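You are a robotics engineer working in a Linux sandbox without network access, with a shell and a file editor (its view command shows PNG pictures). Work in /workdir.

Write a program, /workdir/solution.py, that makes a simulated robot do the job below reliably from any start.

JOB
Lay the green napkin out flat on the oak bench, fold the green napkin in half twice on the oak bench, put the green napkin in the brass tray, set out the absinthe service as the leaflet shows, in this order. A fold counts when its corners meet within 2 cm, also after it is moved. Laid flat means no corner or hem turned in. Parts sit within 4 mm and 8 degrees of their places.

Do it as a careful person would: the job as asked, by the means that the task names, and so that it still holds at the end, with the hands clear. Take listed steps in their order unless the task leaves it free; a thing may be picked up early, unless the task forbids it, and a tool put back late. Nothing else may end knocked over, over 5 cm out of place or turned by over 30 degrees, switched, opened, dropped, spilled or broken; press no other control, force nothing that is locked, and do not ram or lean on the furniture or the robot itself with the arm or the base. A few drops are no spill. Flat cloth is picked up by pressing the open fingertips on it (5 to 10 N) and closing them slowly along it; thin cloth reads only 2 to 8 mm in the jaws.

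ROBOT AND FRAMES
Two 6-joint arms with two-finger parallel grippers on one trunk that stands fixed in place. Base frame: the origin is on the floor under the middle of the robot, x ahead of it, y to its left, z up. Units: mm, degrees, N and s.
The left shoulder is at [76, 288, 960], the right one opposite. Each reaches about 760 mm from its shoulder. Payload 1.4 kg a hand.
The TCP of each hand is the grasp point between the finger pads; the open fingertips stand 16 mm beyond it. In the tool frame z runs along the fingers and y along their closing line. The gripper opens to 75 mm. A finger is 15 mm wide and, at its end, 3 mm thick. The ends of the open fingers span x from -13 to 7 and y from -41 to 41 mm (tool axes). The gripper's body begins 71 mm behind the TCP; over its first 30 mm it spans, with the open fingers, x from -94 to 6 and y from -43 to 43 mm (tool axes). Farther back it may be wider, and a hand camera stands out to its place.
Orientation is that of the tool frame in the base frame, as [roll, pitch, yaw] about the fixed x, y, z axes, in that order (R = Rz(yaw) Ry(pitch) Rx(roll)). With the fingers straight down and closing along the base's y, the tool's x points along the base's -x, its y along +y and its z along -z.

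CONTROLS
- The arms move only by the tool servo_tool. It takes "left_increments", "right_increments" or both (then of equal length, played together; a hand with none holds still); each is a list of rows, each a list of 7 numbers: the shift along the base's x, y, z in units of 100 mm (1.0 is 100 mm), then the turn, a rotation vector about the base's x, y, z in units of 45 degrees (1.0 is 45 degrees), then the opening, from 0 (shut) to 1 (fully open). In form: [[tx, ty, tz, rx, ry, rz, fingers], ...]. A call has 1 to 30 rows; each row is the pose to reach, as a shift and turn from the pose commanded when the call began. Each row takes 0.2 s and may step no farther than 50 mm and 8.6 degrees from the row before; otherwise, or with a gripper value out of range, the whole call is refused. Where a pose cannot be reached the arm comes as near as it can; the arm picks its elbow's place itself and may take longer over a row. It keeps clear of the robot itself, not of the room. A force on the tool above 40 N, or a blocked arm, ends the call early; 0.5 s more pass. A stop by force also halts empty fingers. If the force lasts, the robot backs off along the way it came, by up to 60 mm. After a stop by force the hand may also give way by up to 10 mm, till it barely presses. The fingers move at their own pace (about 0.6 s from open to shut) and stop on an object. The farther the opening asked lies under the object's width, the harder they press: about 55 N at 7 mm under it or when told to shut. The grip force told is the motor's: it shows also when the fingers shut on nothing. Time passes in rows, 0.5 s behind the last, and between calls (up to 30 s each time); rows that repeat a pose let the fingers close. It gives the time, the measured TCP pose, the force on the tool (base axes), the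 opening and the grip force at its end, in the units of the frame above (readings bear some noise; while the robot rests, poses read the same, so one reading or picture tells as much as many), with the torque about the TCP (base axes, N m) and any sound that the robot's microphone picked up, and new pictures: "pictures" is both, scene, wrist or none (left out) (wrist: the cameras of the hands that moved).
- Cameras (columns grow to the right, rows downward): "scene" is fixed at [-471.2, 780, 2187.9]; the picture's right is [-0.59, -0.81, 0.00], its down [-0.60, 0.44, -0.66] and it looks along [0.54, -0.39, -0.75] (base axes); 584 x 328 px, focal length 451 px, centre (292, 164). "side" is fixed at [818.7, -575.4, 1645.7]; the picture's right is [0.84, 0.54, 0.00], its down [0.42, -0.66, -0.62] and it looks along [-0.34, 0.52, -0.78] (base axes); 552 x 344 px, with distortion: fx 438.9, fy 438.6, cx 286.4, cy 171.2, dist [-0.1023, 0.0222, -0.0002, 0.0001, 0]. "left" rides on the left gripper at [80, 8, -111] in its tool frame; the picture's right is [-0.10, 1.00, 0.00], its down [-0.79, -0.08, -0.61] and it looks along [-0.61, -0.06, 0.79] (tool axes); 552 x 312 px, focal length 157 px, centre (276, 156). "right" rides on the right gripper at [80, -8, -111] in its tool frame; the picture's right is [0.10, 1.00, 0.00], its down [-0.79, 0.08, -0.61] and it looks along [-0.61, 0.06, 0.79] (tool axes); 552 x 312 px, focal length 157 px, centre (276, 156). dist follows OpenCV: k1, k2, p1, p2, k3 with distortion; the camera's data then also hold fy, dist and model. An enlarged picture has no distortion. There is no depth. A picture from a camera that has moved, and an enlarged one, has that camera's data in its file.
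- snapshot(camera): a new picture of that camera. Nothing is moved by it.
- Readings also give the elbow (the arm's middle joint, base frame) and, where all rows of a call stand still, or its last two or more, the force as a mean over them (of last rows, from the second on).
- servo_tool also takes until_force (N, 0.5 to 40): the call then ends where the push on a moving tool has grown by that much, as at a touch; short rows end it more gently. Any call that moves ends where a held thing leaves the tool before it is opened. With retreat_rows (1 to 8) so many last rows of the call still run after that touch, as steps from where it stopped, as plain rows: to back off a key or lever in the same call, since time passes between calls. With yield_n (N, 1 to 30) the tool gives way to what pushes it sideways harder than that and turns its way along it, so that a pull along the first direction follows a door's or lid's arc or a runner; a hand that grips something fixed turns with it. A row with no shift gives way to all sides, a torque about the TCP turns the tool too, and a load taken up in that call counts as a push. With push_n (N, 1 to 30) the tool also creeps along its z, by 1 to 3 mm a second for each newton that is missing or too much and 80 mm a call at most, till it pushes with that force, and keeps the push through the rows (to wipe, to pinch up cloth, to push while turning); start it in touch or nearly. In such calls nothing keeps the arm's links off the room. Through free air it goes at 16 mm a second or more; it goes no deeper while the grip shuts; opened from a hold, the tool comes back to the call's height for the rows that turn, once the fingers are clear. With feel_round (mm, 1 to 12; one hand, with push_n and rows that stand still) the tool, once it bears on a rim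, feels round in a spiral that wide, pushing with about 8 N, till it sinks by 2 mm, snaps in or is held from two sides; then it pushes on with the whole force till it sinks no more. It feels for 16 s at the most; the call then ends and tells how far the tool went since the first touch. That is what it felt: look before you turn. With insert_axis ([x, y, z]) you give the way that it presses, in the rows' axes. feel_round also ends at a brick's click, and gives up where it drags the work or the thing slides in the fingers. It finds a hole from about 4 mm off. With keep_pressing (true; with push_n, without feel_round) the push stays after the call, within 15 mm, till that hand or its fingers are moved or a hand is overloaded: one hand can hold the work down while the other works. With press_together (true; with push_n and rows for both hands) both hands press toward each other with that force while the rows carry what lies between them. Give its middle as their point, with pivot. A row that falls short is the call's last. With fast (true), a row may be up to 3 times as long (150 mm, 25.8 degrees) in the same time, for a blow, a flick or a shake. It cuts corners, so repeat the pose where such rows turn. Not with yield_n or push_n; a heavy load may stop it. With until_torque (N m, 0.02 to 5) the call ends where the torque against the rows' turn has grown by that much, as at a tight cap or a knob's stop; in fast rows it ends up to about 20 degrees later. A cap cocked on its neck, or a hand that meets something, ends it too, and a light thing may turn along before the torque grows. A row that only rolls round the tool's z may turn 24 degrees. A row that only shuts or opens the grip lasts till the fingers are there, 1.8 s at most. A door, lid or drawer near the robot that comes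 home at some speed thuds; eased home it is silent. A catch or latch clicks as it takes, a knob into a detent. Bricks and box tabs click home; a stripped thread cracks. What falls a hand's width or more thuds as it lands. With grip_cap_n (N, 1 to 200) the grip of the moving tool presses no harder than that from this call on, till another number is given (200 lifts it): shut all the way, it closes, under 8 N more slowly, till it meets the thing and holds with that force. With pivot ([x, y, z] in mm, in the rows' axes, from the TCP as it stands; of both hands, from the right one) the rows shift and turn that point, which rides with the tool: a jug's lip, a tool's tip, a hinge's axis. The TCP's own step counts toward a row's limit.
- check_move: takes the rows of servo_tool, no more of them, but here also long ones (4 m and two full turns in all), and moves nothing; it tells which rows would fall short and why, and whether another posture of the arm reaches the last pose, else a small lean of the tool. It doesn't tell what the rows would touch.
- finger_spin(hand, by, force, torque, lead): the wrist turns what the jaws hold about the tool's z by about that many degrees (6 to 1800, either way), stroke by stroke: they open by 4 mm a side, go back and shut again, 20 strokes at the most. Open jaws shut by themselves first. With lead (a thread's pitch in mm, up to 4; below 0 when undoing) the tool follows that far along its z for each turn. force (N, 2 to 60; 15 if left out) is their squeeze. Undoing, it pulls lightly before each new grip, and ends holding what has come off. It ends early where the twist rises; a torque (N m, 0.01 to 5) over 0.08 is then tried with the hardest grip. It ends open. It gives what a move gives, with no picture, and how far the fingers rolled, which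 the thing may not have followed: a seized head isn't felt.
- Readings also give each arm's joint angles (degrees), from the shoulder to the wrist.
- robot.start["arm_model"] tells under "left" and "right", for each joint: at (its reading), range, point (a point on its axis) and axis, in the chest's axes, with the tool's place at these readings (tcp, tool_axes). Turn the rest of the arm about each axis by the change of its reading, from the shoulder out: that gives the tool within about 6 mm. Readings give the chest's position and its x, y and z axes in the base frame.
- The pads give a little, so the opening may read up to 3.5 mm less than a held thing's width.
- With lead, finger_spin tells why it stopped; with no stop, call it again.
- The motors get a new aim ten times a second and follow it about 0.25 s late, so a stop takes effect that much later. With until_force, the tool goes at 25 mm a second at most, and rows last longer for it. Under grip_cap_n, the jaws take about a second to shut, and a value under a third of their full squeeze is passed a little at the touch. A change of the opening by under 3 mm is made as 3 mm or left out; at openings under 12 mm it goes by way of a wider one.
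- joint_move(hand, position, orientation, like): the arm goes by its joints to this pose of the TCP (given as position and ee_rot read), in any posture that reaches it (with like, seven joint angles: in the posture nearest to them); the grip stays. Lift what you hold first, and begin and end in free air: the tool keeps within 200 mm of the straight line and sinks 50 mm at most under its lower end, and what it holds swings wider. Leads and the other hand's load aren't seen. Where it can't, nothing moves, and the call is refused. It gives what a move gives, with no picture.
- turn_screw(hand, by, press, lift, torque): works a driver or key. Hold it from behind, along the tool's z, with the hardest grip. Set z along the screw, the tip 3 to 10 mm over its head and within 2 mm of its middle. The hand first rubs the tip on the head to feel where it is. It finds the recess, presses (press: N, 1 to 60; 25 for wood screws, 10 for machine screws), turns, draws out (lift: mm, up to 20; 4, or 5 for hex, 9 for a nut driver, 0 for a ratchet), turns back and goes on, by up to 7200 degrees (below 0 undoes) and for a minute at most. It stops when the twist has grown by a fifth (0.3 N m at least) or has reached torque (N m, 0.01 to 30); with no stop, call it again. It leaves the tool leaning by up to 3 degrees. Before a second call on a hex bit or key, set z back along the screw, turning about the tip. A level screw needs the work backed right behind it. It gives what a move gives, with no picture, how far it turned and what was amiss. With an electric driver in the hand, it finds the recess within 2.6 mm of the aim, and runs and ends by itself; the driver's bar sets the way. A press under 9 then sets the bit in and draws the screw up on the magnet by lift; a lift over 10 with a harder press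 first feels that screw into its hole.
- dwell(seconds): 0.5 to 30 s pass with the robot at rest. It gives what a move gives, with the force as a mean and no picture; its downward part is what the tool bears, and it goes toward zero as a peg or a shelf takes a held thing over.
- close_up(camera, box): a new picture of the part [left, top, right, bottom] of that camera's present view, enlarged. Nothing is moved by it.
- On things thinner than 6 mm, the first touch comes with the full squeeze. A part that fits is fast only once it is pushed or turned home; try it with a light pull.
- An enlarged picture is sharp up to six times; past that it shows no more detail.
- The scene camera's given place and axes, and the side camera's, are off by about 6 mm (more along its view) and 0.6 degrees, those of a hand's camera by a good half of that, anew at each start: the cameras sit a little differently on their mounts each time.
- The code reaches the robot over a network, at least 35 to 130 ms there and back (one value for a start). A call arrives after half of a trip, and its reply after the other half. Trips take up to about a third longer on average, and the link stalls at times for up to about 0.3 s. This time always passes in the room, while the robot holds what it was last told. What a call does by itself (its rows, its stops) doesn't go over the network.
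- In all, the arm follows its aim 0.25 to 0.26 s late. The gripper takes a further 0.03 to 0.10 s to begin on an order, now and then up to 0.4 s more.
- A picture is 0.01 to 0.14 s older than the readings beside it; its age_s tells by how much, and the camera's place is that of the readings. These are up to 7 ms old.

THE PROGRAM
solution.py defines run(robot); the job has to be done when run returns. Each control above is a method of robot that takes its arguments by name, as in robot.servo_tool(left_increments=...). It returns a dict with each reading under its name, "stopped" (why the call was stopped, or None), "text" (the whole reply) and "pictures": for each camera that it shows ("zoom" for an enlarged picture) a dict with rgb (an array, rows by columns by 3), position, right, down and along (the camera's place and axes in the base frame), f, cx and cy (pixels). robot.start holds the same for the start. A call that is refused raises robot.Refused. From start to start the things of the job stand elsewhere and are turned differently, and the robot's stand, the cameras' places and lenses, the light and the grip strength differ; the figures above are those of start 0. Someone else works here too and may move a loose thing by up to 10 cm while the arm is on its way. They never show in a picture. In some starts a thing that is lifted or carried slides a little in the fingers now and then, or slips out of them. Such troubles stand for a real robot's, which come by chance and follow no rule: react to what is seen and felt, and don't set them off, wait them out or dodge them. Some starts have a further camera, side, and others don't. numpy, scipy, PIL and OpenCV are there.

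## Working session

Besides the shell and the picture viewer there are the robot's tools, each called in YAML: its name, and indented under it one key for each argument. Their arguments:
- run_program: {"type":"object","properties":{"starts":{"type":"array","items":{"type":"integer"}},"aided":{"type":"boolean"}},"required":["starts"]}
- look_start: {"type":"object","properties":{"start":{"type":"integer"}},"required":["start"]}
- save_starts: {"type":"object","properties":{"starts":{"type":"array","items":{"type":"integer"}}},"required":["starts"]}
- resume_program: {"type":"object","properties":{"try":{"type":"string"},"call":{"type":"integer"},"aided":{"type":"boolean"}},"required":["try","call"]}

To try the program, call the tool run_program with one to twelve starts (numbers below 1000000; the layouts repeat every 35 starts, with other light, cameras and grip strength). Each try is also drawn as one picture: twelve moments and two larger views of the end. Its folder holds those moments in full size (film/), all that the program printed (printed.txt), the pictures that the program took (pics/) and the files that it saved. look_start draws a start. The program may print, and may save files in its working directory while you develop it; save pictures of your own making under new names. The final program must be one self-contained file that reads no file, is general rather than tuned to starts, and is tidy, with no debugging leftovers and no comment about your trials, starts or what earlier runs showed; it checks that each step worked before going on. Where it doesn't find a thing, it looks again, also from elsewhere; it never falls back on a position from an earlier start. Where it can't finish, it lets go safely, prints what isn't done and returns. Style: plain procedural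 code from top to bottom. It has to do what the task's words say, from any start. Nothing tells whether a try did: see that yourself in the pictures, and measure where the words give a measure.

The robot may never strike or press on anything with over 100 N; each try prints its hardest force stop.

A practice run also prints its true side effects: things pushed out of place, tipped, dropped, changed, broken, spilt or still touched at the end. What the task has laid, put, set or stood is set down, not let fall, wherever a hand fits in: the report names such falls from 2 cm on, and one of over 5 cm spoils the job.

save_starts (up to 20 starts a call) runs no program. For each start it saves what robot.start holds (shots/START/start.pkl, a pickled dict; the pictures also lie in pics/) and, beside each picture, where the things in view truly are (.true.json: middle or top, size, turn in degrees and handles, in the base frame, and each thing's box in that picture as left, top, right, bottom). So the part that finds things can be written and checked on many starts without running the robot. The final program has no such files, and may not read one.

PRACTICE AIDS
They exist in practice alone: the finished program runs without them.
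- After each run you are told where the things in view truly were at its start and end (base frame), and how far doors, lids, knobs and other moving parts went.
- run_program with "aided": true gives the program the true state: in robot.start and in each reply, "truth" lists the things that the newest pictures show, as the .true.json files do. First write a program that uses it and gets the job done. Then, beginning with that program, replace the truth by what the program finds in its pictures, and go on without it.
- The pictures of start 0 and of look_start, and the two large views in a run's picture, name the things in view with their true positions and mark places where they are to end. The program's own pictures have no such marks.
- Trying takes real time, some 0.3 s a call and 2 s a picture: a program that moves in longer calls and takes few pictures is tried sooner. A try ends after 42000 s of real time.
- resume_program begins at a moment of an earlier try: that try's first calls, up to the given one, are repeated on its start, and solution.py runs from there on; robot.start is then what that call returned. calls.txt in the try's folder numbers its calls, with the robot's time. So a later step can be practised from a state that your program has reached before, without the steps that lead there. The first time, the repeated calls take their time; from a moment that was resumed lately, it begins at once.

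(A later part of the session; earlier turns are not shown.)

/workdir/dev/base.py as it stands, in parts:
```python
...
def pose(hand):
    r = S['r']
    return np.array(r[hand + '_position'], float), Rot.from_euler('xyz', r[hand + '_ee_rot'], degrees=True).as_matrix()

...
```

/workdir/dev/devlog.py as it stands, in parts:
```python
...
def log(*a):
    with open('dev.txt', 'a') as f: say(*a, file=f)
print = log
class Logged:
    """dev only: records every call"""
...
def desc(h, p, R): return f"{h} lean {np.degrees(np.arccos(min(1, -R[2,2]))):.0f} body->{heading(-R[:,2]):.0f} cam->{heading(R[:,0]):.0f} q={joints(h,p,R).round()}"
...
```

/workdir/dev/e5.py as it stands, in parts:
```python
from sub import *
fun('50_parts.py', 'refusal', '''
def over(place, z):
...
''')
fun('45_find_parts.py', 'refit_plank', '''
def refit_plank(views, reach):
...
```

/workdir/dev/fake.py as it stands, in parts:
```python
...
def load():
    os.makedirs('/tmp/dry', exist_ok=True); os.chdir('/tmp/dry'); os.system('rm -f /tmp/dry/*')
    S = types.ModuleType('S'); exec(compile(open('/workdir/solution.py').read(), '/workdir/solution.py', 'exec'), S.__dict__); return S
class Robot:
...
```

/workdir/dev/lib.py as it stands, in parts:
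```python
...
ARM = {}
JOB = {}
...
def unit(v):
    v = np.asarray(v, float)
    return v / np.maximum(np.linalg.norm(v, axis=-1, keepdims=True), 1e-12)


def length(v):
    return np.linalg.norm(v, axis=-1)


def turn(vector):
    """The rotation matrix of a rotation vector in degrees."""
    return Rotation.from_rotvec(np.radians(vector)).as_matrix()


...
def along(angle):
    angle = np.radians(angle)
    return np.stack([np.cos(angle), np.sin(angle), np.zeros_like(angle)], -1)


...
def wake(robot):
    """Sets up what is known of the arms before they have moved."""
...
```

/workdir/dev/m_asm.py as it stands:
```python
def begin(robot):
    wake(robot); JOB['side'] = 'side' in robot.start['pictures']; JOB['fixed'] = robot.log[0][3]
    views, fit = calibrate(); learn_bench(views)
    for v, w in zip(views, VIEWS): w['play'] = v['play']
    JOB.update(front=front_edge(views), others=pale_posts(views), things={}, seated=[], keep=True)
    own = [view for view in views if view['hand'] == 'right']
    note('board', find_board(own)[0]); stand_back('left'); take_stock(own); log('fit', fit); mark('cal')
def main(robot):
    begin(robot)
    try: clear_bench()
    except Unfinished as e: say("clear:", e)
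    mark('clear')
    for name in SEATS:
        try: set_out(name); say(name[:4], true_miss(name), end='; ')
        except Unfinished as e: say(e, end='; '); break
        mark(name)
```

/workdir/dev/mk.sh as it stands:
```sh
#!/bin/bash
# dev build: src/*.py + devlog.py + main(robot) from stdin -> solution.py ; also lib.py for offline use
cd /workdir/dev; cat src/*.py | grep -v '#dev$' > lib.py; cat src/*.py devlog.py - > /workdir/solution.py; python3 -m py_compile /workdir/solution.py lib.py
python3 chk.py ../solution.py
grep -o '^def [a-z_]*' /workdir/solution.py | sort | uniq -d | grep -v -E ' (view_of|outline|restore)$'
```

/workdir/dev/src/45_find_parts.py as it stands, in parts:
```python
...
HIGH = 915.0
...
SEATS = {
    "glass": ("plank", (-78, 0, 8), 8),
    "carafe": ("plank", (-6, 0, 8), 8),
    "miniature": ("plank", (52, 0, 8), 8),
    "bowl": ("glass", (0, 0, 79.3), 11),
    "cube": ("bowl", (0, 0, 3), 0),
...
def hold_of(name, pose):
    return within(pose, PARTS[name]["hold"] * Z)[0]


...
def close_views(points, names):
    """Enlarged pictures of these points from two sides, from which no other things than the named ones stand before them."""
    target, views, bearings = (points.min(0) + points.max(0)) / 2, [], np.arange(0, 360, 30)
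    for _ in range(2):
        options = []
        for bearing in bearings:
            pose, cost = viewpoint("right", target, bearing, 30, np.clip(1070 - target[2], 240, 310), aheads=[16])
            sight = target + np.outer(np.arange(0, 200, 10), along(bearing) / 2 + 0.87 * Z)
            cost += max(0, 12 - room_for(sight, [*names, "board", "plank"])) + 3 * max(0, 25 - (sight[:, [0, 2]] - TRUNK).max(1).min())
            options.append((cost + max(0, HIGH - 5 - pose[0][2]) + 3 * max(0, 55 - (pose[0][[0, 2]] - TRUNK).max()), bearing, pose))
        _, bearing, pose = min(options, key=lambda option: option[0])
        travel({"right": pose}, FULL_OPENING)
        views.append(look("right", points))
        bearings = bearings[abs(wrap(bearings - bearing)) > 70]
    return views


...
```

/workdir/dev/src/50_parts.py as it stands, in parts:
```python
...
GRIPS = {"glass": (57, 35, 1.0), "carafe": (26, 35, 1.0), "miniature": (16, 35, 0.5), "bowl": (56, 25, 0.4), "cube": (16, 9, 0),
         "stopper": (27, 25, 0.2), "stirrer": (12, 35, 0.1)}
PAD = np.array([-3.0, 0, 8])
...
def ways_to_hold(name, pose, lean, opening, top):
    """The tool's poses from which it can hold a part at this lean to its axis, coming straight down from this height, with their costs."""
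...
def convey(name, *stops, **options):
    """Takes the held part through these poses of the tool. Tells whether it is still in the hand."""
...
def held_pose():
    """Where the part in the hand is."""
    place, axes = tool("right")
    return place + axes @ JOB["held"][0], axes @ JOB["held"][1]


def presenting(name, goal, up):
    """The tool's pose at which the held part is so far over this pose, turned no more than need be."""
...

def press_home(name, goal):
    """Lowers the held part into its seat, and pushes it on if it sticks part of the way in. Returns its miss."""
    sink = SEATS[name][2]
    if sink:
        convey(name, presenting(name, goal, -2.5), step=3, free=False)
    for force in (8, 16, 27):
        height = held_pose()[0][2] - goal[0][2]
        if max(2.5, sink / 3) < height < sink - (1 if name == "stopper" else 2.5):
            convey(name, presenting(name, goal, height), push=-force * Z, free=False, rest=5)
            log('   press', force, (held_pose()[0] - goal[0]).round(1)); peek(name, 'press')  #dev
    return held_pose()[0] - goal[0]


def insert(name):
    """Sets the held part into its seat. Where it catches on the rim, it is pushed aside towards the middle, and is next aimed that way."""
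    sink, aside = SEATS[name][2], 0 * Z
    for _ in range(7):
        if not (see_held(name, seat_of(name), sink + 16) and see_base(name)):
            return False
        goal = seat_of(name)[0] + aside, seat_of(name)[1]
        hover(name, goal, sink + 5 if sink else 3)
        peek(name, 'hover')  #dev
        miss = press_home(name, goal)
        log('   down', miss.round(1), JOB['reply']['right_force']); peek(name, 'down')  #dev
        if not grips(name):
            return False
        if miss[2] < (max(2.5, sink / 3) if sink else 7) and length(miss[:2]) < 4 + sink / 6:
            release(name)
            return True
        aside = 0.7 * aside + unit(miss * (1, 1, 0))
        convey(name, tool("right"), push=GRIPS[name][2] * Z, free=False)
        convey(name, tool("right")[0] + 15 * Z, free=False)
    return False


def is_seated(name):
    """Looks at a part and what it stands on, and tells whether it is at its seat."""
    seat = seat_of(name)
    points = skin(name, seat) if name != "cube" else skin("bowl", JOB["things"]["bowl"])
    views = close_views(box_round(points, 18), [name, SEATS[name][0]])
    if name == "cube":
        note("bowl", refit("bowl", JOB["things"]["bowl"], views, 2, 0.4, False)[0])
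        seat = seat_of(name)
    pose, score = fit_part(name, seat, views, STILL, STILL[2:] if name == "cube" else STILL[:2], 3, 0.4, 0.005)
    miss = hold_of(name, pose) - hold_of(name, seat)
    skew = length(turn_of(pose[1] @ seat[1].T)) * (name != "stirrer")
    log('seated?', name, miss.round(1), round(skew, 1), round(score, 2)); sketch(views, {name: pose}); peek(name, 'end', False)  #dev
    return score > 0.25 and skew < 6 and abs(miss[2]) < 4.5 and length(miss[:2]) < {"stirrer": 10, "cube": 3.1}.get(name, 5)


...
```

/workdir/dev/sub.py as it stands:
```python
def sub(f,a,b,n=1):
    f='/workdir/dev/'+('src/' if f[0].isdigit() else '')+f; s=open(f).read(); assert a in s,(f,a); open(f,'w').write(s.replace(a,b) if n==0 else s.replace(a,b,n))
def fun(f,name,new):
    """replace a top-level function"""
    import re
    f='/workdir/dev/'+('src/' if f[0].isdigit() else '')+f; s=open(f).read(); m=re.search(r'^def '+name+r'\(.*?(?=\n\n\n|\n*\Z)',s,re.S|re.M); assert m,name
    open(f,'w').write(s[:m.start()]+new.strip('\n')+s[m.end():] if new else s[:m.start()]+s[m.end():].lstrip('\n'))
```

run_program:
  starts: [330,342,345,318,333,344,334,325]
  aided: true

```text
start 330: the program ran to its end; ended at 348 s after 671 calls; force stops 0; side effects: none; picture: runs/099_start330/film.png
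truly, at the start (base frame, mm): green napkin middle [449.0, 4.0, 758.0], its own corners [[386.0, 15.0, 736.0], [438.0, -104.0, 736.0], [442.0, 9.0, 806.0], [460.0, 126.0, 736.0]], 18% lying open; oak bench top [537.0, 120.0, 735.0], turned -90.0 degrees; linen tray top [352.0, 366.0, 739.0], turned -99.0 degrees; walnut serving plank middle [484.0, -396.0, 766.0], turned 90.0 degrees; reservoir glass middle [411.0, -159.0, 761.0], turned -166.0 degrees; small carafe middle [348.0, -381.0, 800.0], turned 120.0 degrees; absinthe miniature middle [199.0, -177.0, 750.0], turned -179.0 degrees; dripper bowl middle [270.0, -280.0, 756.0], turned -90.0 degrees; absinthe sugar cube middle [204.0, -309.0, 752.0], turned -35.0 degrees; carafe stopper middle [210.0, -396.0, 759.0], turned 121.0 degrees; stirrer middle [315.0, -479.0, 804.0], turned -90.0 degrees; absinthe board middle [345.0, -365.0, 753.0], turned -90.0 degrees; small wooden bin middle [668.0, -365.0, 772.0], turned -58.0 degrees; brass tray middle [352.0, 366.0, 746.0], turned -99.0 degrees
truly, at the end (base frame, mm): green napkin middle [449.0, 4.0, 754.0], its own corners [[385.0, 14.0, 736.0], [436.0, -103.0, 736.0], [450.0, 22.0, 801.0], [460.0, 126.0, 736.0]], 19% lying open; oak bench top [537.0, 120.0, 735.0], turned -90.0 degrees; linen tray top [352.0, 366.0, 739.0], turned -99.0 degrees; walnut serving plank middle [484.0, -396.0, 766.0], turned 90.0 degrees; reservoir glass middle [482.0, -474.0, 797.0], turned 104.0 degrees; small carafe middle [485.0, -402.0, 808.0], turned 120.0 degrees; absinthe miniature middle [199.0, -177.0, 750.0], turned -179.0 degrees; dripper bowl middle [270.0, -280.0, 756.0], turned -90.0 degrees; absinthe sugar cube middle [204.0, -309.0, 752.0], turned -35.0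 degrees; carafe stopper middle [210.0, -396.0, 759.0], turned 121.0 degrees; stirrer middle [315.0, -479.0, 803.0], turned -90.0 degrees; brass tray middle [352.0, 366.0, 746.0], turned -99.0 degrees; absinthe board middle [345.0, -365.0, 753.0], turned -90.0 degrees; teal t-shirt middle [533.0, 644.0, 783.0], its own corners (two of the hem, then the upper outer ends) [[541.0, 550.0, 743.0], [513.0, 654.0, 741.0], [662.0, 564.0, 751.0], [473.0, 575.0, 740.0]], the middle of its top edge [565.0, 755.0, 743.0], 12% lying open
clear: there is no way to take the miniature
glas [-2  0  0]t0; cara [1 0 0]t0; there is no way to take the miniature;

start 342: the program ran to its end; ended at 770 s after 417 calls; force stops 0; side effects: none; picture: runs/099_start342/film.png
truly, at the start (base frame, mm): green napkin middle [499.0, 104.0, 758.0], its own corners [[436.0, 115.0, 736.0], [488.0, -4.0, 736.0], [492.0, 109.0, 806.0], [510.0, 226.0, 736.0]], 18% lying open; oak bench top [587.0, 220.0, 735.0], turned -90.0 degrees; linen tray top [421.0, 426.0, 739.0], turned -103.0 degrees; walnut serving plank middle [515.0, -254.0, 766.0], turned -89.0 degrees; reservoir glass middle [260.0, -373.0, 789.0], turned -162.0 degrees; small carafe middle [414.0, -246.0, 800.0], turned -89.0 degrees; absinthe miniature middle [252.0, -254.0, 784.0], turned -124.0 degrees; dripper bowl middle [408.0, -168.0, 756.0], turned -14.0 degrees; absinthe sugar cube middle [353.0, -321.0, 752.0], turned -43.0 degrees; carafe stopper middle [285.0, -72.0, 750.0], turned 121.0 degrees; stirrer middle [372.0, -370.0, 803.0], turned -89.0 degrees; absinthe board middle [400.0, -256.0, 753.0], turned -89.0 degrees; brass tray middle [421.0, 426.0, 746.0], turned -103.0 degrees
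truly, at the end (base frame, mm): green napkin middle [499.0, 104.0, 758.0], its own corners [[436.0, 115.0, 736.0], [488.0, -4.0, 736.0], [492.0, 109.0, 806.0], [510.0, 226.0, 736.0]], 18% lying open; oak bench top [587.0, 220.0, 735.0], turned -90.0 degrees; linen tray top [421.0, 426.0, 739.0], turned -103.0 degrees; walnut serving plank middle [515.0, -254.0, 766.0], turned -89.0 degrees; reservoir glass middle [515.0, -177.0, 797.0], turned -160.0 degrees; small carafe middle [516.0, -247.0, 808.0], turned -88.0 degrees; absinthe miniature middle [516.0, -305.0, 792.0], turned -122.0 degrees; dripper bowl middle [514.0, -177.0, 843.0], turned -14.0 degrees; absinthe sugar cube middle [516.0, -177.0, 842.0], turned 1.0 degrees; carafe stopper middle [516.0, -246.0, 868.0], turned -86.0 degrees; stirrer middle [518.0, -354.0, 821.0], turned -102.0 degrees; absinthe board middle [400.0, -256.0, 753.0], turned -89.0 degrees; brass tray middle [421.0, 426.0, 746.0], turned -103.0 degrees; small wooden bin middle [759.0, -266.0, 772.0], turned -53.0 degrees
glas [ 0 -1  0]t0; cara [0 1 0]t0; mini [0 1 0]t0; bowl [-1  0  0]t0; cube [2 0 0]t0y0; stop [0 0 1]t1; stir [ 1 -2  0]t3;

start 345: the program ran to its end; ended at 700 s after 378 calls; force stops 0; side effects: none; picture: runs/099_start345/film.png
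truly, at the start (base frame, mm): green napkin middle [451.0, 54.0, 758.0], its own corners [[386.0, 65.0, 736.0], [438.0, -54.0, 736.0], [450.0, 75.0, 801.0], [472.0, 169.0, 738.0]], 18% lying open; oak bench top [537.0, 170.0, 735.0], turned -90.0 degrees; linen tray top [368.0, 274.0, 739.0], turned -71.0 degrees; walnut serving plank middle [471.0, -315.0, 766.0], turned -91.0 degrees; reservoir glass middle [326.0, -209.0, 789.0], turned -71.0 degrees; small carafe middle [359.0, -363.0, 800.0], turned -89.0 degrees; absinthe miniature middle [281.0, -425.0, 784.0], turned -91.0 degrees; dripper bowl middle [207.0, -414.0, 756.0], turned -19.0 degrees; absinthe sugar cube middle [196.0, -277.0, 752.0], turned 18.0 degrees; carafe stopper middle [245.0, -206.0, 759.0], turned 0.0 degrees; stirrer middle [325.0, -427.0, 803.0], turned -91.0 degrees; absinthe board middle [356.0, -314.0, 753.0], turned -91.0 degrees; brass tray middle [368.0, 274.0, 746.0], turned -71.0 degrees
truly, at the end (base frame, mm): green napkin middle [451.0, 54.0, 758.0], its own corners [[386.0, 65.0, 736.0], [438.0, -54.0, 736.0], [450.0, 75.0, 801.0], [472.0, 169.0, 738.0]], 18% lying open; oak bench top [537.0, 170.0, 735.0], turned -90.0 degrees; linen tray top [368.0, 274.0, 739.0], turned -71.0 degrees; walnut serving plank middle [471.0, -315.0, 766.0], turned -91.0 degrees; reservoir glass middle [471.0, -239.0, 797.0], turned -74.0 degrees; small carafe middle [470.0, -310.0, 808.0], turned -91.0 degrees; absinthe miniature middle [470.0, -368.0, 792.0], turned -94.0 degrees; dripper bowl middle [471.0, -239.0, 843.0], turned -24.0 degrees; absinthe sugar cube middle [472.0, -238.0, 842.0], turned 89.0 degrees; carafe stopper middle [471.0, -310.0, 866.0], turned -1.0 degrees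; stirrer middle [468.0, -411.0, 821.0], turned -87.0 degrees; absinthe board middle [356.0, -314.0, 753.0], turned -91.0 degrees; small wooden bin middle [658.0, -342.0, 772.0], turned -74.0 degrees; brass tray middle [368.0, 274.0, 746.0], turned -71.0 degrees
glas [-1 -2  0]t0; cara [-1 -1  0]t0; mini [ 0 -1  0]t0; bowl [0 0 0]t0; cube [1 1 0]t0y0; stop [1 0 0]t0; stir [-1  2  0]t3;

start 318: the program ran to its end; ended at 737 s after 396 calls; force stops 0; side effects: none; picture: runs/099_start318/film.png
truly, at the start (base frame, mm): green napkin middle [499.0, 104.0, 758.0], its own corners [[436.0, 115.0, 736.0], [488.0, -4.0, 736.0], [492.0, 109.0, 806.0], [510.0, 226.0, 736.0]], 18% lying open; oak bench top [587.0, 220.0, 735.0], turned -90.0 degrees; linen tray top [433.0, 417.0, 739.0], turned -75.0 degrees; walnut serving plank middle [528.0, -303.0, 766.0], turned 89.0 degrees; reservoir glass middle [400.0, -168.0, 789.0], turned -91.0 degrees; small carafe middle [425.0, -353.0, 800.0], turned 78.0 degrees; absinthe miniature middle [224.0, -387.0, 784.0], turned 169.0 degrees; dripper bowl middle [310.0, -177.0, 756.0], turned -91.0 degrees; absinthe sugar cube middle [294.0, -106.0, 743.0], turned 13.0 degrees; carafe stopper middle [251.0, -187.0, 759.0], turned 174.0 degrees; stirrer middle [353.0, -374.0, 803.0], turned -91.0 degrees; absinthe board middle [384.0, -263.0, 753.0], turned -91.0 degrees; brass tray middle [433.0, 417.0, 746.0], turned -75.0 degrees
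truly, at the end (base frame, mm): green napkin middle [499.0, 104.0, 758.0], its own corners [[436.0, 115.0, 736.0], [488.0, -4.0, 736.0], [492.0, 109.0, 806.0], [510.0, 226.0, 736.0]], 18% lying open; oak bench top [587.0, 220.0, 735.0], turned -90.0 degrees; linen tray top [433.0, 417.0, 739.0], turned -75.0 degrees; walnut serving plank middle [528.0, -303.0, 766.0], turned 89.0 degrees; reservoir glass middle [527.0, -379.0, 797.0], turned -92.0 degrees; small carafe middle [529.0, -309.0, 808.0], turned 72.0 degrees; absinthe miniature middle [528.0, -249.0, 792.0], turned 167.0 degrees; dripper bowl middle [527.0, -379.0, 843.0], turned -62.0 degrees; absinthe sugar cube middle [528.0, -380.0, 842.0], turned 0.0 degrees; carafe stopper middle [530.0, -308.0, 866.0], turned 172.0 degrees; stirrer middle [532.0, -206.0, 821.0], turned -89.0 degrees; absinthe board middle [384.0, -263.0, 753.0], turned -91.0 degrees; small wooden bin middle [742.0, -317.0, 772.0], turned -117.0 degrees; brass tray middle [433.0, 417.0, 746.0], turned -75.0 degrees
glas [0 2 0]t0; cara [1 0 0]t0; mini [-1  2  0]t0; bowl [1 0 0]t0; cube [ 1 -1  0]t90y1; stop [1 1 0]t0; stir [ 2 -1  0]t3;

start 333: the program ran to its end; ended at 726 s after 393 calls; force stops 0; side effects: none; picture: runs/099_start333/film.png
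truly, at the start (base frame, mm): green napkin middle [501.0, 104.0, 758.0], its own corners [[436.0, 114.0, 736.0], [488.0, -4.0, 736.0], [503.0, 130.0, 800.0], [511.0, 225.0, 736.0]], 18% lying open; oak bench top [587.0, 220.0, 735.0], turned -90.0 degrees; linen tray top [430.0, 361.0, 739.0], turned -82.0 degrees; walnut serving plank middle [507.0, -249.0, 766.0], turned -87.0 degrees; reservoir glass middle [402.0, -159.0, 789.0], turned -87.0 degrees; small carafe middle [292.0, -220.0, 800.0], turned -5.0 degrees; absinthe miniature middle [378.0, -331.0, 784.0], turned -88.0 degrees; dripper bowl middle [297.0, -137.0, 756.0], turned 67.0 degrees; absinthe sugar cube middle [207.0, -231.0, 743.0], turned -82.0 degrees; carafe stopper middle [269.0, -387.0, 759.0], turned 133.0 degrees; stirrer middle [368.0, -368.0, 803.0], turned -87.0 degrees; absinthe board middle [392.0, -255.0, 753.0], turned -87.0 degrees; brass tray middle [430.0, 361.0, 746.0], turned -82.0 degrees
truly, at the end (base frame, mm): green napkin middle [501.0, 104.0, 758.0], its own corners [[436.0, 114.0, 736.0], [488.0, -4.0, 736.0], [503.0, 130.0, 800.0], [511.0, 225.0, 736.0]], 18% lying open; oak bench top [587.0, 220.0, 735.0], turned -90.0 degrees; linen tray top [430.0, 361.0, 739.0], turned -82.0 degrees; walnut serving plank middle [507.0, -249.0, 766.0], turned -87.0 degrees; reservoir glass middle [502.0, -170.0, 797.0], turned -83.0 degrees; small carafe middle [507.0, -243.0, 808.0], turned -1.0 degrees; absinthe miniature middle [509.0, -301.0, 792.0], turned -84.0 degrees; dripper bowl middle [503.0, -170.0, 843.0], turned 56.0 degrees; absinthe sugar cube middle [502.0, -170.0, 842.0], turned -177.0 degrees; carafe stopper middle [508.0, -243.0, 870.0], turned 139.0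 degrees; stirrer middle [509.0, -346.0, 821.0], turned -94.0 degrees; absinthe board middle [392.0, -255.0, 753.0], turned -87.0 degrees; brass tray middle [430.0, 361.0, 746.0], turned -82.0 degrees; small wooden bin middle [785.0, -319.0, 772.0], turned -75.0 degrees
glas [-1  1  0]t0; cara [0 0 0]t0; mini [-1  0  0]t0; bowl [0 0 0]t0; cube [0 0 0]t90y0; stop [1 0 3]t1; stir [-3  1  0]t3;

start 344: the program ran to its end; ended at 691 s after 361 calls; force stops 0; side effects: none; picture: runs/099_start344/film.png
truly, at the start (base frame, mm): green napkin middle [549.0, 54.0, 758.0], its own corners [[486.0, 65.0, 736.0], [538.0, -54.0, 736.0], [542.0, 59.0, 806.0], [560.0, 176.0, 736.0]], 18% lying open; oak bench top [637.0, 170.0, 735.0], turned -90.0 degrees; linen tray top [466.0, 349.0, 739.0], turned -93.0 degrees; walnut serving plank middle [560.0, -315.0, 766.0], turned -90.0 degrees; reservoir glass middle [460.0, -220.0, 789.0], turned -90.0 degrees; small carafe middle [460.0, -305.0, 800.0], turned -90.0 degrees; absinthe miniature middle [408.0, -368.0, 784.0], turned -29.0 degrees; dripper bowl middle [337.0, -212.0, 756.0], turned 90.0 degrees; absinthe sugar cube middle [388.0, -168.0, 747.0], turned -50.0 degrees; carafe stopper middle [283.0, -418.0, 759.0], turned 20.0 degrees; stirrer middle [415.0, -429.0, 804.0], turned -90.0 degrees; absinthe board middle [445.0, -315.0, 753.0], turned -90.0 degrees; brass tray middle [466.0, 349.0, 746.0], turned -93.0 degrees
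truly, at the end (base frame, mm): green napkin middle [549.0, 54.0, 758.0], its own corners [[486.0, 65.0, 736.0], [538.0, -54.0, 736.0], [542.0, 59.0, 806.0], [560.0, 176.0, 736.0]], 18% lying open; oak bench top [637.0, 170.0, 735.0], turned -90.0 degrees; linen tray top [466.0, 349.0, 739.0], turned -93.0 degrees; walnut serving plank middle [560.0, -315.0, 766.0], turned -90.0 degrees; reservoir glass middle [559.0, -238.0, 797.0], turned -92.0 degrees; small carafe middle [560.0, -309.0, 808.0], turned -92.0 degrees; absinthe miniature middle [560.0, -366.0, 792.0], turned -30.0 degrees; dripper bowl middle [560.0, -237.0, 843.0], turned 86.0 degrees; absinthe sugar cube middle [559.0, -238.0, 842.0], turned -1.0 degrees; carafe stopper middle [560.0, -309.0, 866.0], turned 33.0 degrees; stirrer middle [561.0, -414.0, 821.0], turned -43.0 degrees; absinthe board middle [445.0, -315.0, 753.0], turned -90.0 degrees; brass tray middle [466.0, 349.0, 746.0], turned -93.0 degrees; small wooden bin middle [820.0, -351.0, 772.0], turned -119.0 degrees
glas [-1 -1  0]t0; cara [0 0 0]t0; mini [0 1 0]t0; bowl [1 0 0]t0; cube [-1 -1  0]t0y-1; stop [0 0 0]t0; stir [ 1 -1  0]t1;

start 334: the program ran to its end; ended at 2189 s after 1206 calls; force stops 0; side effects: none; picture: runs/099_start334/film.png
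truly, at the start (base frame, mm): green napkin middle [451.0, 104.0, 758.0], its own corners [[386.0, 114.0, 736.0], [438.0, -4.0, 736.0], [442.0, 110.0, 806.0], [447.0, 231.0, 740.0]], 18% lying open; oak bench top [537.0, 220.0, 735.0], turned -90.0 degrees; linen tray top [374.0, 341.0, 739.0], turned -107.0 degrees; walnut serving plank middle [464.0, -155.0, 766.0], turned 90.0 degrees; reservoir glass middle [207.0, -343.0, 789.0], turned 90.0 degrees; small carafe middle [324.0, -240.0, 800.0], turned -90.0 degrees; absinthe miniature middle [207.0, -236.0, 784.0], turned -138.0 degrees; dripper bowl middle [264.0, -143.0, 756.0], turned 151.0 degrees; absinthe sugar cube middle [355.0, -370.0, 752.0], turned -151.0 degrees; carafe stopper middle [191.0, -169.0, 759.0], turned 75.0 degrees; stirrer middle [318.0, -367.0, 803.0], turned -86.0 degrees; absinthe board middle [339.0, -253.0, 753.0], turned -86.0 degrees; brass tray middle [374.0, 341.0, 746.0], turned -107.0 degrees; small wooden bin middle [664.0, -254.0, 772.0], turned -109.0 degrees
truly, at the end (base frame, mm): green napkin middle [451.0, 104.0, 758.0], its own corners [[386.0, 114.0, 736.0], [438.0, -4.0, 736.0], [442.0, 110.0, 806.0], [447.0, 231.0, 740.0]], 18% lying open; oak bench top [537.0, 220.0, 735.0], turned -90.0 degrees; linen tray top [374.0, 341.0, 739.0], turned -107.0 degrees; walnut serving plank middle [463.0, -154.0, 766.0], turned 90.0 degrees; reservoir glass middle [461.0, -233.0, 797.0], turned 89.0 degrees; small carafe middle [462.0, -161.0, 808.0], turned -91.0 degrees; absinthe miniature middle [462.0, -103.0, 792.0], turned -153.0 degrees; dripper bowl middle [461.0, -233.0, 843.0], turned 149.0 degrees; absinthe sugar cube middle [461.0, -233.0, 842.0], turned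 179.0 degrees; carafe stopper middle [462.0, -161.0, 866.0], turned 0.0 degrees; stirrer middle [463.0, -54.0, 821.0], turned -84.0 degrees; brass tray middle [374.0, 341.0, 746.0], turned -107.0 degrees; absinthe board middle [339.0, -253.0, 753.0], turned -85.0 degrees; small wooden bin middle [664.0, -254.0, 772.0], turned -109.0 degrees
glas [-1 -1  0]t0; cara [-1  0  0]t0; mini [0 0 0]t0; bowl [0 0 0]t0; cube [0 0 0]t0y0; stop [0 0 0]t0; stir [0 2 0]t2;

start 325: the program ran to its end; ended at 645 s after 349 calls; force stops 0; side effects: service stopper is still touched; picture: runs/099_start325/film.png
truly, at the start (base frame, mm): green napkin middle [499.0, 104.0, 758.0], its own corners [[436.0, 115.0, 736.0], [488.0, -4.0, 736.0], [492.0, 109.0, 806.0], [510.0, 226.0, 736.0]], 18% lying open; oak bench top [587.0, 220.0, 735.0], turned -90.0 degrees; linen tray top [417.0, 377.0, 739.0], turned -98.0 degrees; walnut serving plank middle [500.0, -268.0, 766.0], turned -91.0 degrees; reservoir glass middle [394.0, -59.0, 761.0], turned -4.0 degrees; small carafe middle [366.0, -264.0, 800.0], turned 10.0 degrees; absinthe miniature middle [225.0, -335.0, 784.0], turned -56.0 degrees; dripper bowl middle [280.0, -205.0, 756.0], turned 155.0 degrees; absinthe sugar cube middle [294.0, -139.0, 752.0], turned -36.0 degrees; carafe stopper middle [243.0, -395.0, 759.0], turned 180.0 degrees; stirrer middle [354.0, -379.0, 803.0], turned -91.0 degrees; absinthe board middle [385.0, -267.0, 753.0], turned -91.0 degrees; brass tray middle [417.0, 377.0, 746.0], turned -98.0 degrees
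truly, at the end (base frame, mm): green napkin middle [499.0, 104.0, 758.0], its own corners [[436.0, 115.0, 736.0], [488.0, -4.0, 736.0], [492.0, 109.0, 806.0], [510.0, 226.0, 736.0]], 18% lying open; oak bench top [587.0, 220.0, 735.0], turned -90.0 degrees; linen tray top [417.0, 377.0, 739.0], turned -98.0 degrees; walnut serving plank middle [500.0, -268.0, 766.0], turned -91.0 degrees; reservoir glass middle [503.0, -190.0, 797.0], turned -161.0 degrees; small carafe middle [501.0, -262.0, 808.0], turned 9.0 degrees; absinthe miniature middle [501.0, -320.0, 792.0], turned -57.0 degrees; dripper bowl middle [503.0, -190.0, 843.0], turned 156.0 degrees; absinthe sugar cube middle [502.0, -191.0, 842.0], turned -91.0 degrees; carafe stopper middle [501.0, -262.0, 866.0], turned -179.0 degrees; stirrer middle [498.0, -369.0, 821.0], turned -95.0 degrees; absinthe board middle [385.0, -267.0, 753.0], turned -91.0 degrees; brass tray middle [417.0, 377.0, 746.0], turned -98.0 degrees; small wooden bin middle [773.0, -281.0, 772.0], turned -73.0 degrees
glas [2 0 0]t0; cara [1 0 0]t0; mini [2 0 0]t0; bowl [0 0 0]t0; cube [-1 -1  0]t0y0; stop [1 0 0]t0; stir [ 0 -3  0]t4;
```

```bash
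cd /workdir/dev; for s in 342 333; do sed -n '/mark cube/,/mark stopper/p' ../runs/099_start$s/dev.txt | grep -v "^examine\|^shut\|^open\|seen" | cut -c1-150; done; grep "mark\|== p\|!!" ../runs/099_start334/dev.txt | cut -c1-170; grep -c "down" ../runs/099_*/dev.txt; tail -6 ../runs/099_start325/dev.txt;  grep -h "press" ../runs/099_*/dev.txt | head -20
```

```text
== mark cube call 309 t=568.6 real 600
== plan stopper 31 right lean 35 body->86 cam->-94 q=[ 40.  50. 100.  55. 115. -41.] right lean 30 body->-88 cam->-88 q=[  1.  45.  55.  80.  60. -91.
== park stopper 11 [ 370. -206.  743.] 0 right lean 35 body->86 cam->-94 q=[ 40.  50. 100.  55. 115. -41.] right lean 30 body->-105 cam->-105 q=[  9. 
   held [-1.5 -0.3 -0.4] 0.67 [ 0.   7.2 -1.7] t1/1
== plan stopper 7 right lean 0 body->-180 cam->-75 q=[ 24.  29. 120.  31.  90. -81.] right lean 0 body->-180 cam->-73 q=[ 13.  44.  56.  80.  90. -94.
   held [-0.7 -0.1  1.3] 0.59 [ 0.6  8.  -1.5] t0/0
   base [0.2 2.5 0. ] 0.48 [ 0.2  8.8 -2.7] t0/0
   hover [ 0.5 -0.5 -2.9] 0.2
   TRUE stopper hover [ 0  0 15]t0
   press 8 [-0.2  0.3  4.5]
   TRUE stopper press [0 0 4]t1
   press 16 [0.4 0.3 1.5]
   TRUE stopper press [0 1 1]t1
   down [0.4 0.3 1.5] [-2.0, 0.0, 15.9]
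   TRUE stopper down [0 1 1]t1
seated? stopper [ 1.6 -1.   3.8] 0.8 0.58
   TRUE stopper end [0 0 1]t1
== mark stopper call 371 t=681.9 real 721
== mark cube call 310 t=573.4 real 577
== plan stopper 7 right lean 0 body->-180 cam->-75 q=[ -13.    8.  151.   22.   90. -118.] right lean 0 body->-180 cam->-71 q=[ 14.  40.  62.  78.  90
   held [-3.   0.1  4.4] 0.58 [-4.2 10.1 -2.4] t0/1
   base [ 0.3 -0.5  0. ] 0.5 [-3.3  9.9 -2. ] t0/0
   hover [-1.1  0.3 -4.6] 0.3
   TRUE stopper hover [ 0  1 14]t1
   down [0.3 0.2 1.6] [0.1, -0.5, 5.4]
   TRUE stopper down [1 0 3]t1
seated? stopper [1.  0.2 3.8] 0.7 0.58
   TRUE stopper end [1 0 3]t1
== mark stopper call 342 t=631.2 real 634
== mark cal call 49 t=95.6 real 187
== park bowl 6 [ 407. -336.  742.] 0 right lean 10 body->-105 cam->-105 q=[ 40.  16. 140.  16.  84. -35.] right lean 10 body->-105 cam->-105 q=[ -4.  18.  97.  63.  80. -
== mark clear call 81 t=172.9 real 251
== plan glass 4 right lean 0 body->-180 cam->-165 q=[-11.  -8. 150.  38.  90. -26.] right lean 0 body->-180 cam->-166 q=[10. 40. 65. 75. 90. -5.] 916
== plan glass 4 right lean 0 body->-180 cam->-165 q=[-11.  -8. 150.  38.  90. -26.] right lean 0 body->-180 cam->-166 q=[10. 40. 66. 75. 90. -4.] 916
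== plan glass 4 right lean 0 body->-180 cam->-165 q=[-11.  -9. 151.  38.  90. -26.] right lean 0 body->-180 cam->-166 q=[10. 40. 66. 75. 90. -4.] 917
== mark glass call 440 t=795.8 real 936
== plan carafe 4 right lean 10 body->-75 cam->-75 q=[ 15.   5. 128.  47.  80. -90.] right lean 10 body->-76 cam->-76 q=[ 20.  34.  62.  83.  80. -84.] 967
== mark carafe call 482 t=876.8 real 1019
== plan miniature 11 right lean 0 body->-180 cam->150 q=[ 14.  -9. 150.  39.  90.  44.] right lean 0 body->-180 cam->149 q=[22. 47. 52. 81. 90. 53.] 919
== plan miniature 10 right lean 0 body->-180 cam->165 q=[ 16.  -8. 150.  39.  90.  31.] right lean 0 body->-180 cam->149 q=[22. 47. 52. 81. 90. 53.] 919
== plan miniature 10 right lean 0 body->-180 cam->165 q=[ 16.  -9. 150.  39.  90.  31.] right lean 0 body->-180 cam->149 q=[22. 47. 53. 80. 90. 53.] 919
== mark miniature call 892 t=1627.1 real 1792
== plan bowl 13 right lean 0 body->-180 cam->105 q=[-12.  36. 108.  36.  90.  63.] right lean 0 body->-180 cam->104 q=[ 4. 31. 82. 67. 90. 79.] 906
== mark bowl call 922 t=1678.7 real 1838
== plan cube 35 right lean 0 body->-180 cam->-151 q=[ -9.  30. 120.  30.  90. -38.] right lean 0 body->-180 cam->179 q=[ 8. 40. 71. 69. 90.  9.] 892
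== mark cube call 956 t=1739.3 real 1889
== plan stopper 29 right lean 30 body->0 cam->-180 q=[ 28.  35. 125.  47.  77.  25.] right lean 30 body->-76 cam->104 q=[ 2. 39. 74. 74. 61. 76.] 931
== plan stopper 29 right lean 30 body->0 cam->180 q=[ 28.  35. 126.  46.  76.  25.] right lean 30 body->-76 cam->104 q=[ 2. 39. 74. 74. 61. 76.] 931
== plan stopper 30 right lean 30 body->0 cam->180 q=[ 28.  35. 126.  46.  76.  25.] right lean 30 body->-76 cam->104 q=[ 2. 39. 74. 74. 61. 76.] 931
== plan stopper 40 right lean 30 body->0 cam->180 q=[ 28.  35. 127.  46.  77.  25.] right lean 30 body->-76 cam->104 q=[ 2. 39. 74. 74. 61. 76.] 931
!! call 1125 None ["right hand out of reach, approached as far as the arm can: row 8 (row 8: the arm would meet the robot's body; short by 3.0 mm and 0.0 degrees)"]
== plan stopper 69 right lean 30 body->2 cam->-178 q=[ 28.  35. 127.  46.  77.  24.] right lean 30 body->-76 cam->104 q=[ 2. 39. 74. 74. 61. 76.] 931
== mark stopper call 1172 t=2125.0 real 2254
== plan stirrer 8 right lean 18 body->-96 cam->-96 q=[ -19.    5.  126.   53.   73. -103.] right lean 20 body->-91 cam->-91 q=[ 29.  41.  53.  77.  73. -59.] 962
== mark stirrer call 1205 t=2189.1 real 2315
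../runs/099_start318/dev.txt:18
../runs/099_start325/dev.txt:14
../runs/099_start330/dev.txt:4
../runs/099_start333/dev.txt:14
../runs/099_start334/dev.txt:74
../runs/099_start342/dev.txt:14
../runs/099_start344/dev.txt:14
../runs/099_start345/dev.txt:14
   down [-0.5  0.7  0.9] [-0.3, 0.2, 2.5]
   TRUE stirrer down [1 1 0]t1
open #343 t=634.6 right p=[ 507.  -368.1  877.4] miss=[0.1 0.4 0.1] r=0.2 F=[0.7, -0.1, 0.7] open=20.5 gf=0.1
seated? stirrer [-3.4 -7.1  0.6] 0.0 0.43
   TRUE stirrer end [ 0 -3  0]t4
== mark stirrer call 349 t=645.4 real 672
   press 8 [-0.3 -0.5  3.4]
   TRUE carafe press [-1 -1  4]t0
   press 16 [1.3 0.6 2.3]
   TRUE carafe press [-1 -1  4]t0
   press 8 [ 0.9  1.5 11.5]
   TRUE stopper press [ 4  3 12]t1
   press 16 [ 1.6  0.2 11. ]
   TRUE stopper press [ 4  2 12]t1
   press 27 [ 2.1 -0.2 10.1]
   TRUE stopper press [ 4  2 12]t1
   press 8 [ 1.6  1.9 11.1]
   TRUE stopper press [ 4  3 12]t2
   press 16 [ 2.   0.7 10.6]
   TRUE stopper press [ 4  3 12]t2
   press 27 [2.8 0.3 9.9]
   TRUE stopper press [ 4  3 12]t2
   press 8 [-0.2  0.3  4.5]
   TRUE stopper press [0 0 4]t1
   press 16 [0.4 0.3 1.5]
   TRUE stopper press [0 1 1]t1
```

View /workdir/runs/099_start325/film.png

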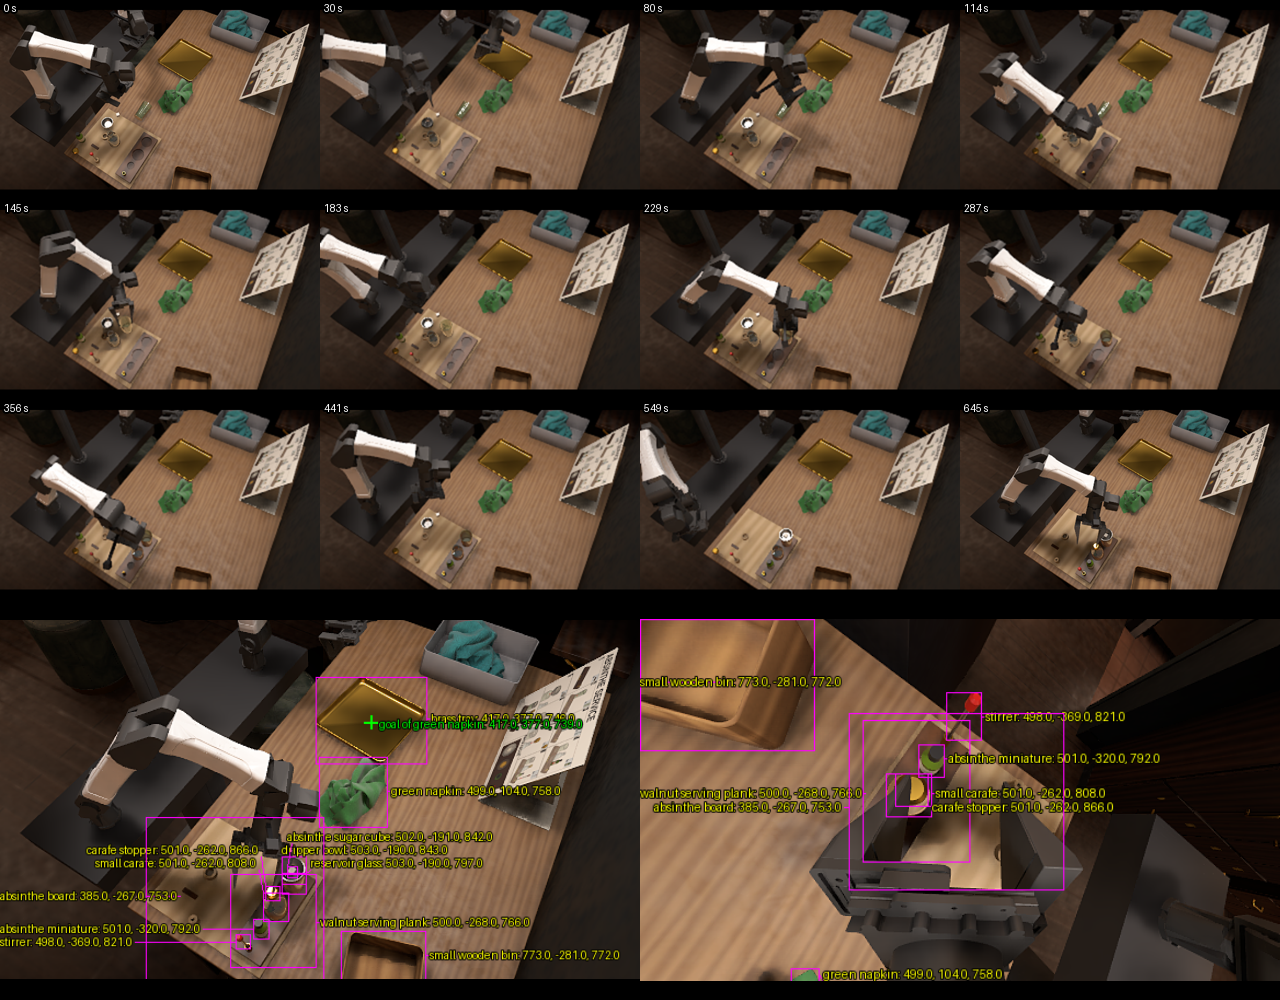

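```bash
cd /workdir/dev; grep -h -A1 "seated? stirrer" ../runs/099_*/dev.txt | grep -v "^--" | paste - - ; grep "^fit" ../runs/099_*/dev.txt | cut -c9-; sed -n '/mark clear/,/mark glass/p' ../runs/099_start334/dev.txt | cut -c1-120 | grep -v "^   hover" | head -32; sed -n '/mark glass/,/mark carafe/p' ../runs/099_start318/dev.txt | cut -c1-120 | grep -v "^   hover" | head -40
```

```text
seated? stirrer [ 2.8 -4.2  2.2] 0.0 0.38	   TRUE stirrer end [ 2 -1  0]t3
seated? stirrer [-3.4 -7.1  0.6] 0.0 0.43	   TRUE stirrer end [ 0 -3  0]t4
seated? stirrer [-5.3  2.   0.4] 0.0 0.37	   TRUE stirrer end [-3  1  0]t3
seated? stirrer [ 1.   3.4 -0.9] 0.0 0.46	   TRUE stirrer end [0 2 0]t2
seated? stirrer [ 2.8 -4.2  0.8] 0.0 0.42	   TRUE stirrer end [ 1 -2  0]t3
seated? stirrer [-3.4  0.  -2.8] 0.0 0.34	   TRUE stirrer end [ 1 -1  0]t1
seated? stirrer [-2.   4.8 -0.4] 0.0 0.4	   TRUE stirrer end [-1  2  0]t3
099_start318/dev.txt:fit 0.8994186046511627
099_start325/dev.txt:fit 0.8802887507519551
099_start330/dev.txt:fit 0.9268055285185907
099_start333/dev.txt:fit 0.9161541615416154
099_start334/dev.txt:fit 0.8833630686886709
099_start342/dev.txt:fit 0.9218718209562563
099_start344/dev.txt:fit 0.9030144167758847
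099_start345/dev.txt:fit 0.9347870808475622
== mark clear call 81 t=172.9 real 251
examine plank [-7.8 -3.   0.6] t0/0 0.53
examine glass [-9.7 -2.1  0.9] t1/0 0.66
== plan glass 4 right lean 0 body->-180 cam->-165 q=[-11.  -8. 150.  38.  90. -26.] right lean 0 body->-180 cam->-166 q=
   seen [-0.4 -0.2  0. ] 0.4
shut #96 t=201.1 right p=[ 194.2 -346.8  824.9] miss=[-0.2 -0.6 -0. ] r=0.3 F=[0.6, 0.7, 2.5] open=55.0 gf=30.8
   held [-0.5  0.1  1.5] 0.53 [-6.9 -4.2 -1.5] t0/0
   base [ 1.5 -1.5  0. ] 0.56 [-6.2 -4.5  0.6] t0/0
   TRUE glass hover [-1 -1 15]t0
   down [-1.8 -0.8  7.4] [2.3, 1.8, 9.7]
   TRUE glass down [-3 -1  9]t1
   held [-0.4  0.1  0.3] 0.52 [-6.3 -2.2 -1.8] t0/0
   base [-0.3  1.5  0. ] 0.55 [-6.6 -3.   0.6] t0/0
   TRUE glass hover [-2 -1 22]t0
   down [-1.2  0.3  6.9] [0.6, 0.4, 6.0]
   TRUE glass down [-3 -1  9]t1
   held [ 0.2 -0.   0. ] 0.52 [-5.9 -3.1 -2.1] t0/0
   base [ 0.  -0.5  0. ] 0.56 [-6.6 -3.5  0.6] t0/0
   TRUE glass hover [-3 -1 15]t0
   down [-0.7 -0.1  7.3] [0.6, -0.1, 6.4]
   TRUE glass down [-4 -1 10]t0
   held [-0.2  0.   0.1] 0.52 [-6.3 -2.3 -1.6] t0/0
   base [-0.1  0.6  0. ] 0.57 [-6.7 -2.9  0.6] t0/0
   TRUE glass hover [-3  0 15]t0
   down [-1.2 -0.2  7.2] [0.6, -0.1, 7.5]
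   TRUE glass down [-5  0 10]t0
   held [ 0.2 -0.  -0.1] 0.53 [-6.4 -3.4 -1.6] t0/0
   base [ 0.1 -0.9  0. ] 0.57 [-6.5 -3.8  0.6] t0/0
   TRUE glass hover [-4  0 16]t0
   down [-1.  -0.2  7.2] [1.7, 0.2, 6.9]
   TRUE glass down [-5  0 10]t0
   held [-0.2  0.1  0.1] 0.53 [-6.4 -4.1 -2.4] t0/0
== mark glass call 133 t=269.2 real 336
examine carafe [-12.1 -10.4  -1.2] t1/0 0.63
== plan carafe 10 right lean 10 body->-90 cam->-90 q=[ -9.  24. 103.  54.  80. -99.] right lean 10 body->-92 cam->-92 q=
   seen [-0.6  1.   0. ] 0.48
shut #143 t=292.7 right p=[ 412.6 -366.6  852.7] miss=[ 0.3 -0.3 -0.5] r=0.2 F=[0.7, 0.3, 0.8] open=25.5 gf=33.4
   held [-0.3  0.3  0.4] 0.46 [-10.3 -10.6  -2.3] t0/0
   base [-1.1 -0.9  0. ] 0.45 [-10.8 -11.9  -1.3] t0/0
   TRUE carafe hover [ 0 -1 14]t0
   press 8 [-0.3 -0.5  3.4]
   TRUE carafe press [-1 -1  4]t0
   press 16 [1.3 0.6 2.3]
   TRUE carafe press [-1 -1  4]t0
   down [1.3 0.6 2.3] [-0.8, -0.2, 15.6]
   TRUE carafe down [-1 -1  4]t0
open #173 t=345.6 right p=[ 518.5 -324.8  864.7] miss=[-0.   0.8  2. ] r=0.3 F=[-2.3, -0.7, -0.1] open=34.5 gf=0.8
seated? carafe [ 7.1 -0.4  4.2] 4.6 0.46
   TRUE carafe end [ 3 -1 -1]t5
examine plank [ -9.6 -10.7  -1.3] t0/0 0.40
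examine carafe [-10.7 -10.6   1.3] t4/5 0.56
seated? carafe [ 5.8 -1.4  4.4] 4.9 0.42
   TRUE carafe end [ 3 -1 -1]t5
== plan carafe 1 right lean 10 body->-180 cam->-180 q=[-3. 47. 64. 59. 90. -3.] right lean 10 body->178 cam->178 q=[-2. 
   seen [-0.8  0.2  0. ] 0.38
shut #198 t=389.0 right p=[ 517.5 -321.1  863.7] miss=[-1.4 -0.3 -1.8] r=0.4 F=[-0.8, 0.3, 0.3] open=24.7 gf=32.9
   held [ 4.6 -0.3 -0.2] 0.43 [ -9.9 -10.8   0.9] t2/5
   base [ 0.2 -0.6  0. ] 0.57 [ -9.5 -11.3  -1.3] t0/0
   TRUE carafe hover [-2  0 11]t6
   down [5.2 0.2 8.2] [2.7, -0.5, 9.4]
   TRUE carafe down [-1  0  3]t8
   held [15.4  0.  -3.6] 0.48 [-11.1 -11.4  -0. ] t9/9
   base [-0.  -0.2  0. ] 0.54 [ -9.5 -11.5  -1.3] t0/0
   TRUE carafe hover [ 3  0 10]t1
   down [-1.1 -0.2  1.4] [-0.5, 0.3, 4.0]
   TRUE carafe down [2 0 0]t1
open #234 t=447.1 right p=[ 512.1 -320.2  860.1] miss=[-0.1 -0.2 -0.4] r=0.0 F=[-0.3, -0.6, 1.4] open=33.5 gf=0.0
seated? carafe [0.4 0.8 1. ] 0.7 0.47
   TRUE carafe end [1 0 0]t0
== mark carafe call 240 t=458.0 real 505
```

```bash
cd /workdir/dev; cat > e6.py <<'EOF'
from sub import *
fun('50_parts.py', 'press_home', '''
def press_home(name, goal):
    """Lowers the held part into its seat, and pushes it on if it may be sticking part of the way in. Returns its miss."""
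    sink = SEATS[name][2]
    if sink:
        convey(name, presenting(name, goal, -2.5), step=3, free=False)
    height = held_pose()[0][2] - goal[0][2]
    if height < sink - 1 if name == "stopper" else 2.5 < height < sink - 2.5:
        for force in (8, 16, 27, 3):
            convey(name, presenting(name, goal, held_pose()[0][2] - goal[0][2]), push=-force * Z, free=False, rest=5)
        log('   press', round(height, 1), (held_pose()[0] - goal[0]).round(1))  #dev
    return held_pose()[0] - goal[0]
''')
sub('50_parts.py', '''Where it catches on the rim, it is pushed aside towards the middle, and is next aimed that way."""
    sink, aside = SEATS[name][2], 0 * Z
    for _ in range(7):''', '''If it keeps catching on the rim, it is aimed a little to each side in turn."""
    sink = SEATS[name][2]
    for aside in [0 * Z, 0 * Z, *1.7 * along(np.array([0, 120, 240, 60, 180, 300]))]:''')
sub('50_parts.py', '''        aside = 0.7 * aside + unit(miss * (1, 1, 0))
''', '')
sub('50_parts.py', '"stopper": (27, 25, 0.2)', '"stopper": (27, 35, 0.2)')
sub('50_parts.py', '''abs(miss[2]) < 4.5 and length(miss[:2]) < {"stirrer": 10,''', '''abs(miss[2]) < (8 if name == "stopper" else 5) and length(miss[:2]) < {"stirrer": 7.2,''')
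sub('45_find_parts.py', 'cost + max(0, HIGH - 5 - pose[0][2])', 'cost + 4 * max(0, HIGH - pose[0][2])')
EOF
python e6.py; ./mk.sh < m_asm.py; python - <<'EOF'
import pickle,re,collections, numpy as np
d=pickle.load(open('/workdir/runs/099_start330/log.pkl','rb'))
print(collections.Counter(r['text'][28:80] for n,kw,r,_ in d['log'] if n=='check_move').most_common(8))
import fake; S=fake.load(); r=S.Logged(fake.Robot(S,15)); S.wake(r)
tag,arm,job=[s for s in d['states'].values() if s[0]=='clear'][0]; S.JOB.update(job); S.ARM.update(arm)
p=S.JOB['things']['miniature']; print(p, S.hold_of('miniature',p))
L=[]
for lean in range(-170,181,10):
    for c,h in S.ways_to_hold('miniature',p,lean,32,S.HIGH):
        if h[1][0,2]<-0.2: L.append((round(c),lean,h[0].round(),S.desc('right',*h),round(h[1][2,1],2)))
for l in sorted(L,key=lambda l:l[0])[:10]: print(*l)
EOF
```

```text
[(" row 3, 4, 5 (row 3: the arm would meet the robot's ", 166), (' row 2, 3, 4, 5 (row 2: joint 6 at its end (1 is at ', 143), (" row 4, 5 (row 4: the arm would meet the robot's bod", 134), ('', 72), (' row 2, 3, 4, 5 (row 2: joint 4 at its end (1 is at ', 2)]
(array([ 204.07, -220.21,  751.23]), array([[ 0.  , -1.  , -0.02],
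       [-0.01, -0.02,  1.  ],
       [-1.  ,  0.  , -0.01]])) [ 202.56 -146.23  750.63]
109 90 [ 205. -149.  758.] right lean 20 body->2 cam->-89 q=[ 44.  30. 127.  38.  77. -48.] 0.34
114 -100 [ 205. -145.  759.] right lean 22 body->-25 cam->88 q=[ 23.  23. 144.  28.  74. 112.] -0.34
116 80 [ 205. -148.  759.] right lean 22 body->29 cam->-85 q=[ 49.  36. 121.  45.  83. -45.] 0.34
118 100 [ 205. -150.  758.] right lean 22 body->-25 cam->-92 q=[ 39.  25. 134.  31.  70. -52.] 0.34
121 -110 [ 205. -146.  759.] right lean 28 body->-45 cam->84 q=[ 16.  25. 148.  21.  66. 106.] -0.34
124 70 [ 205. -146.  759.] right lean 28 body->49 cam->-82 q=[ 53.  42. 113.  52.  88. -42.] 0.34
129 110 [ 205. -152.  757.] right lean 28 body->-45 cam->-96 q=[ 34.  22. 140.  24.  63. -55.] 0.34
133 -120 [ 205. -148.  759.] right lean 35 body->-58 cam->80 q=[ 10.  29. 150.  15.  58. 100.] -0.34
141 120 [ 205. -153.  756.] right lean 35 body->-58 cam->-100 q=[ 27.  20. 145.  18.  55. -59.] 0.34
151 130 [ 204. -154.  755.] right lean 44 body->-66 cam->-105 q=[ 21.  21. 149.  13.  47. -64.] 0.34
```

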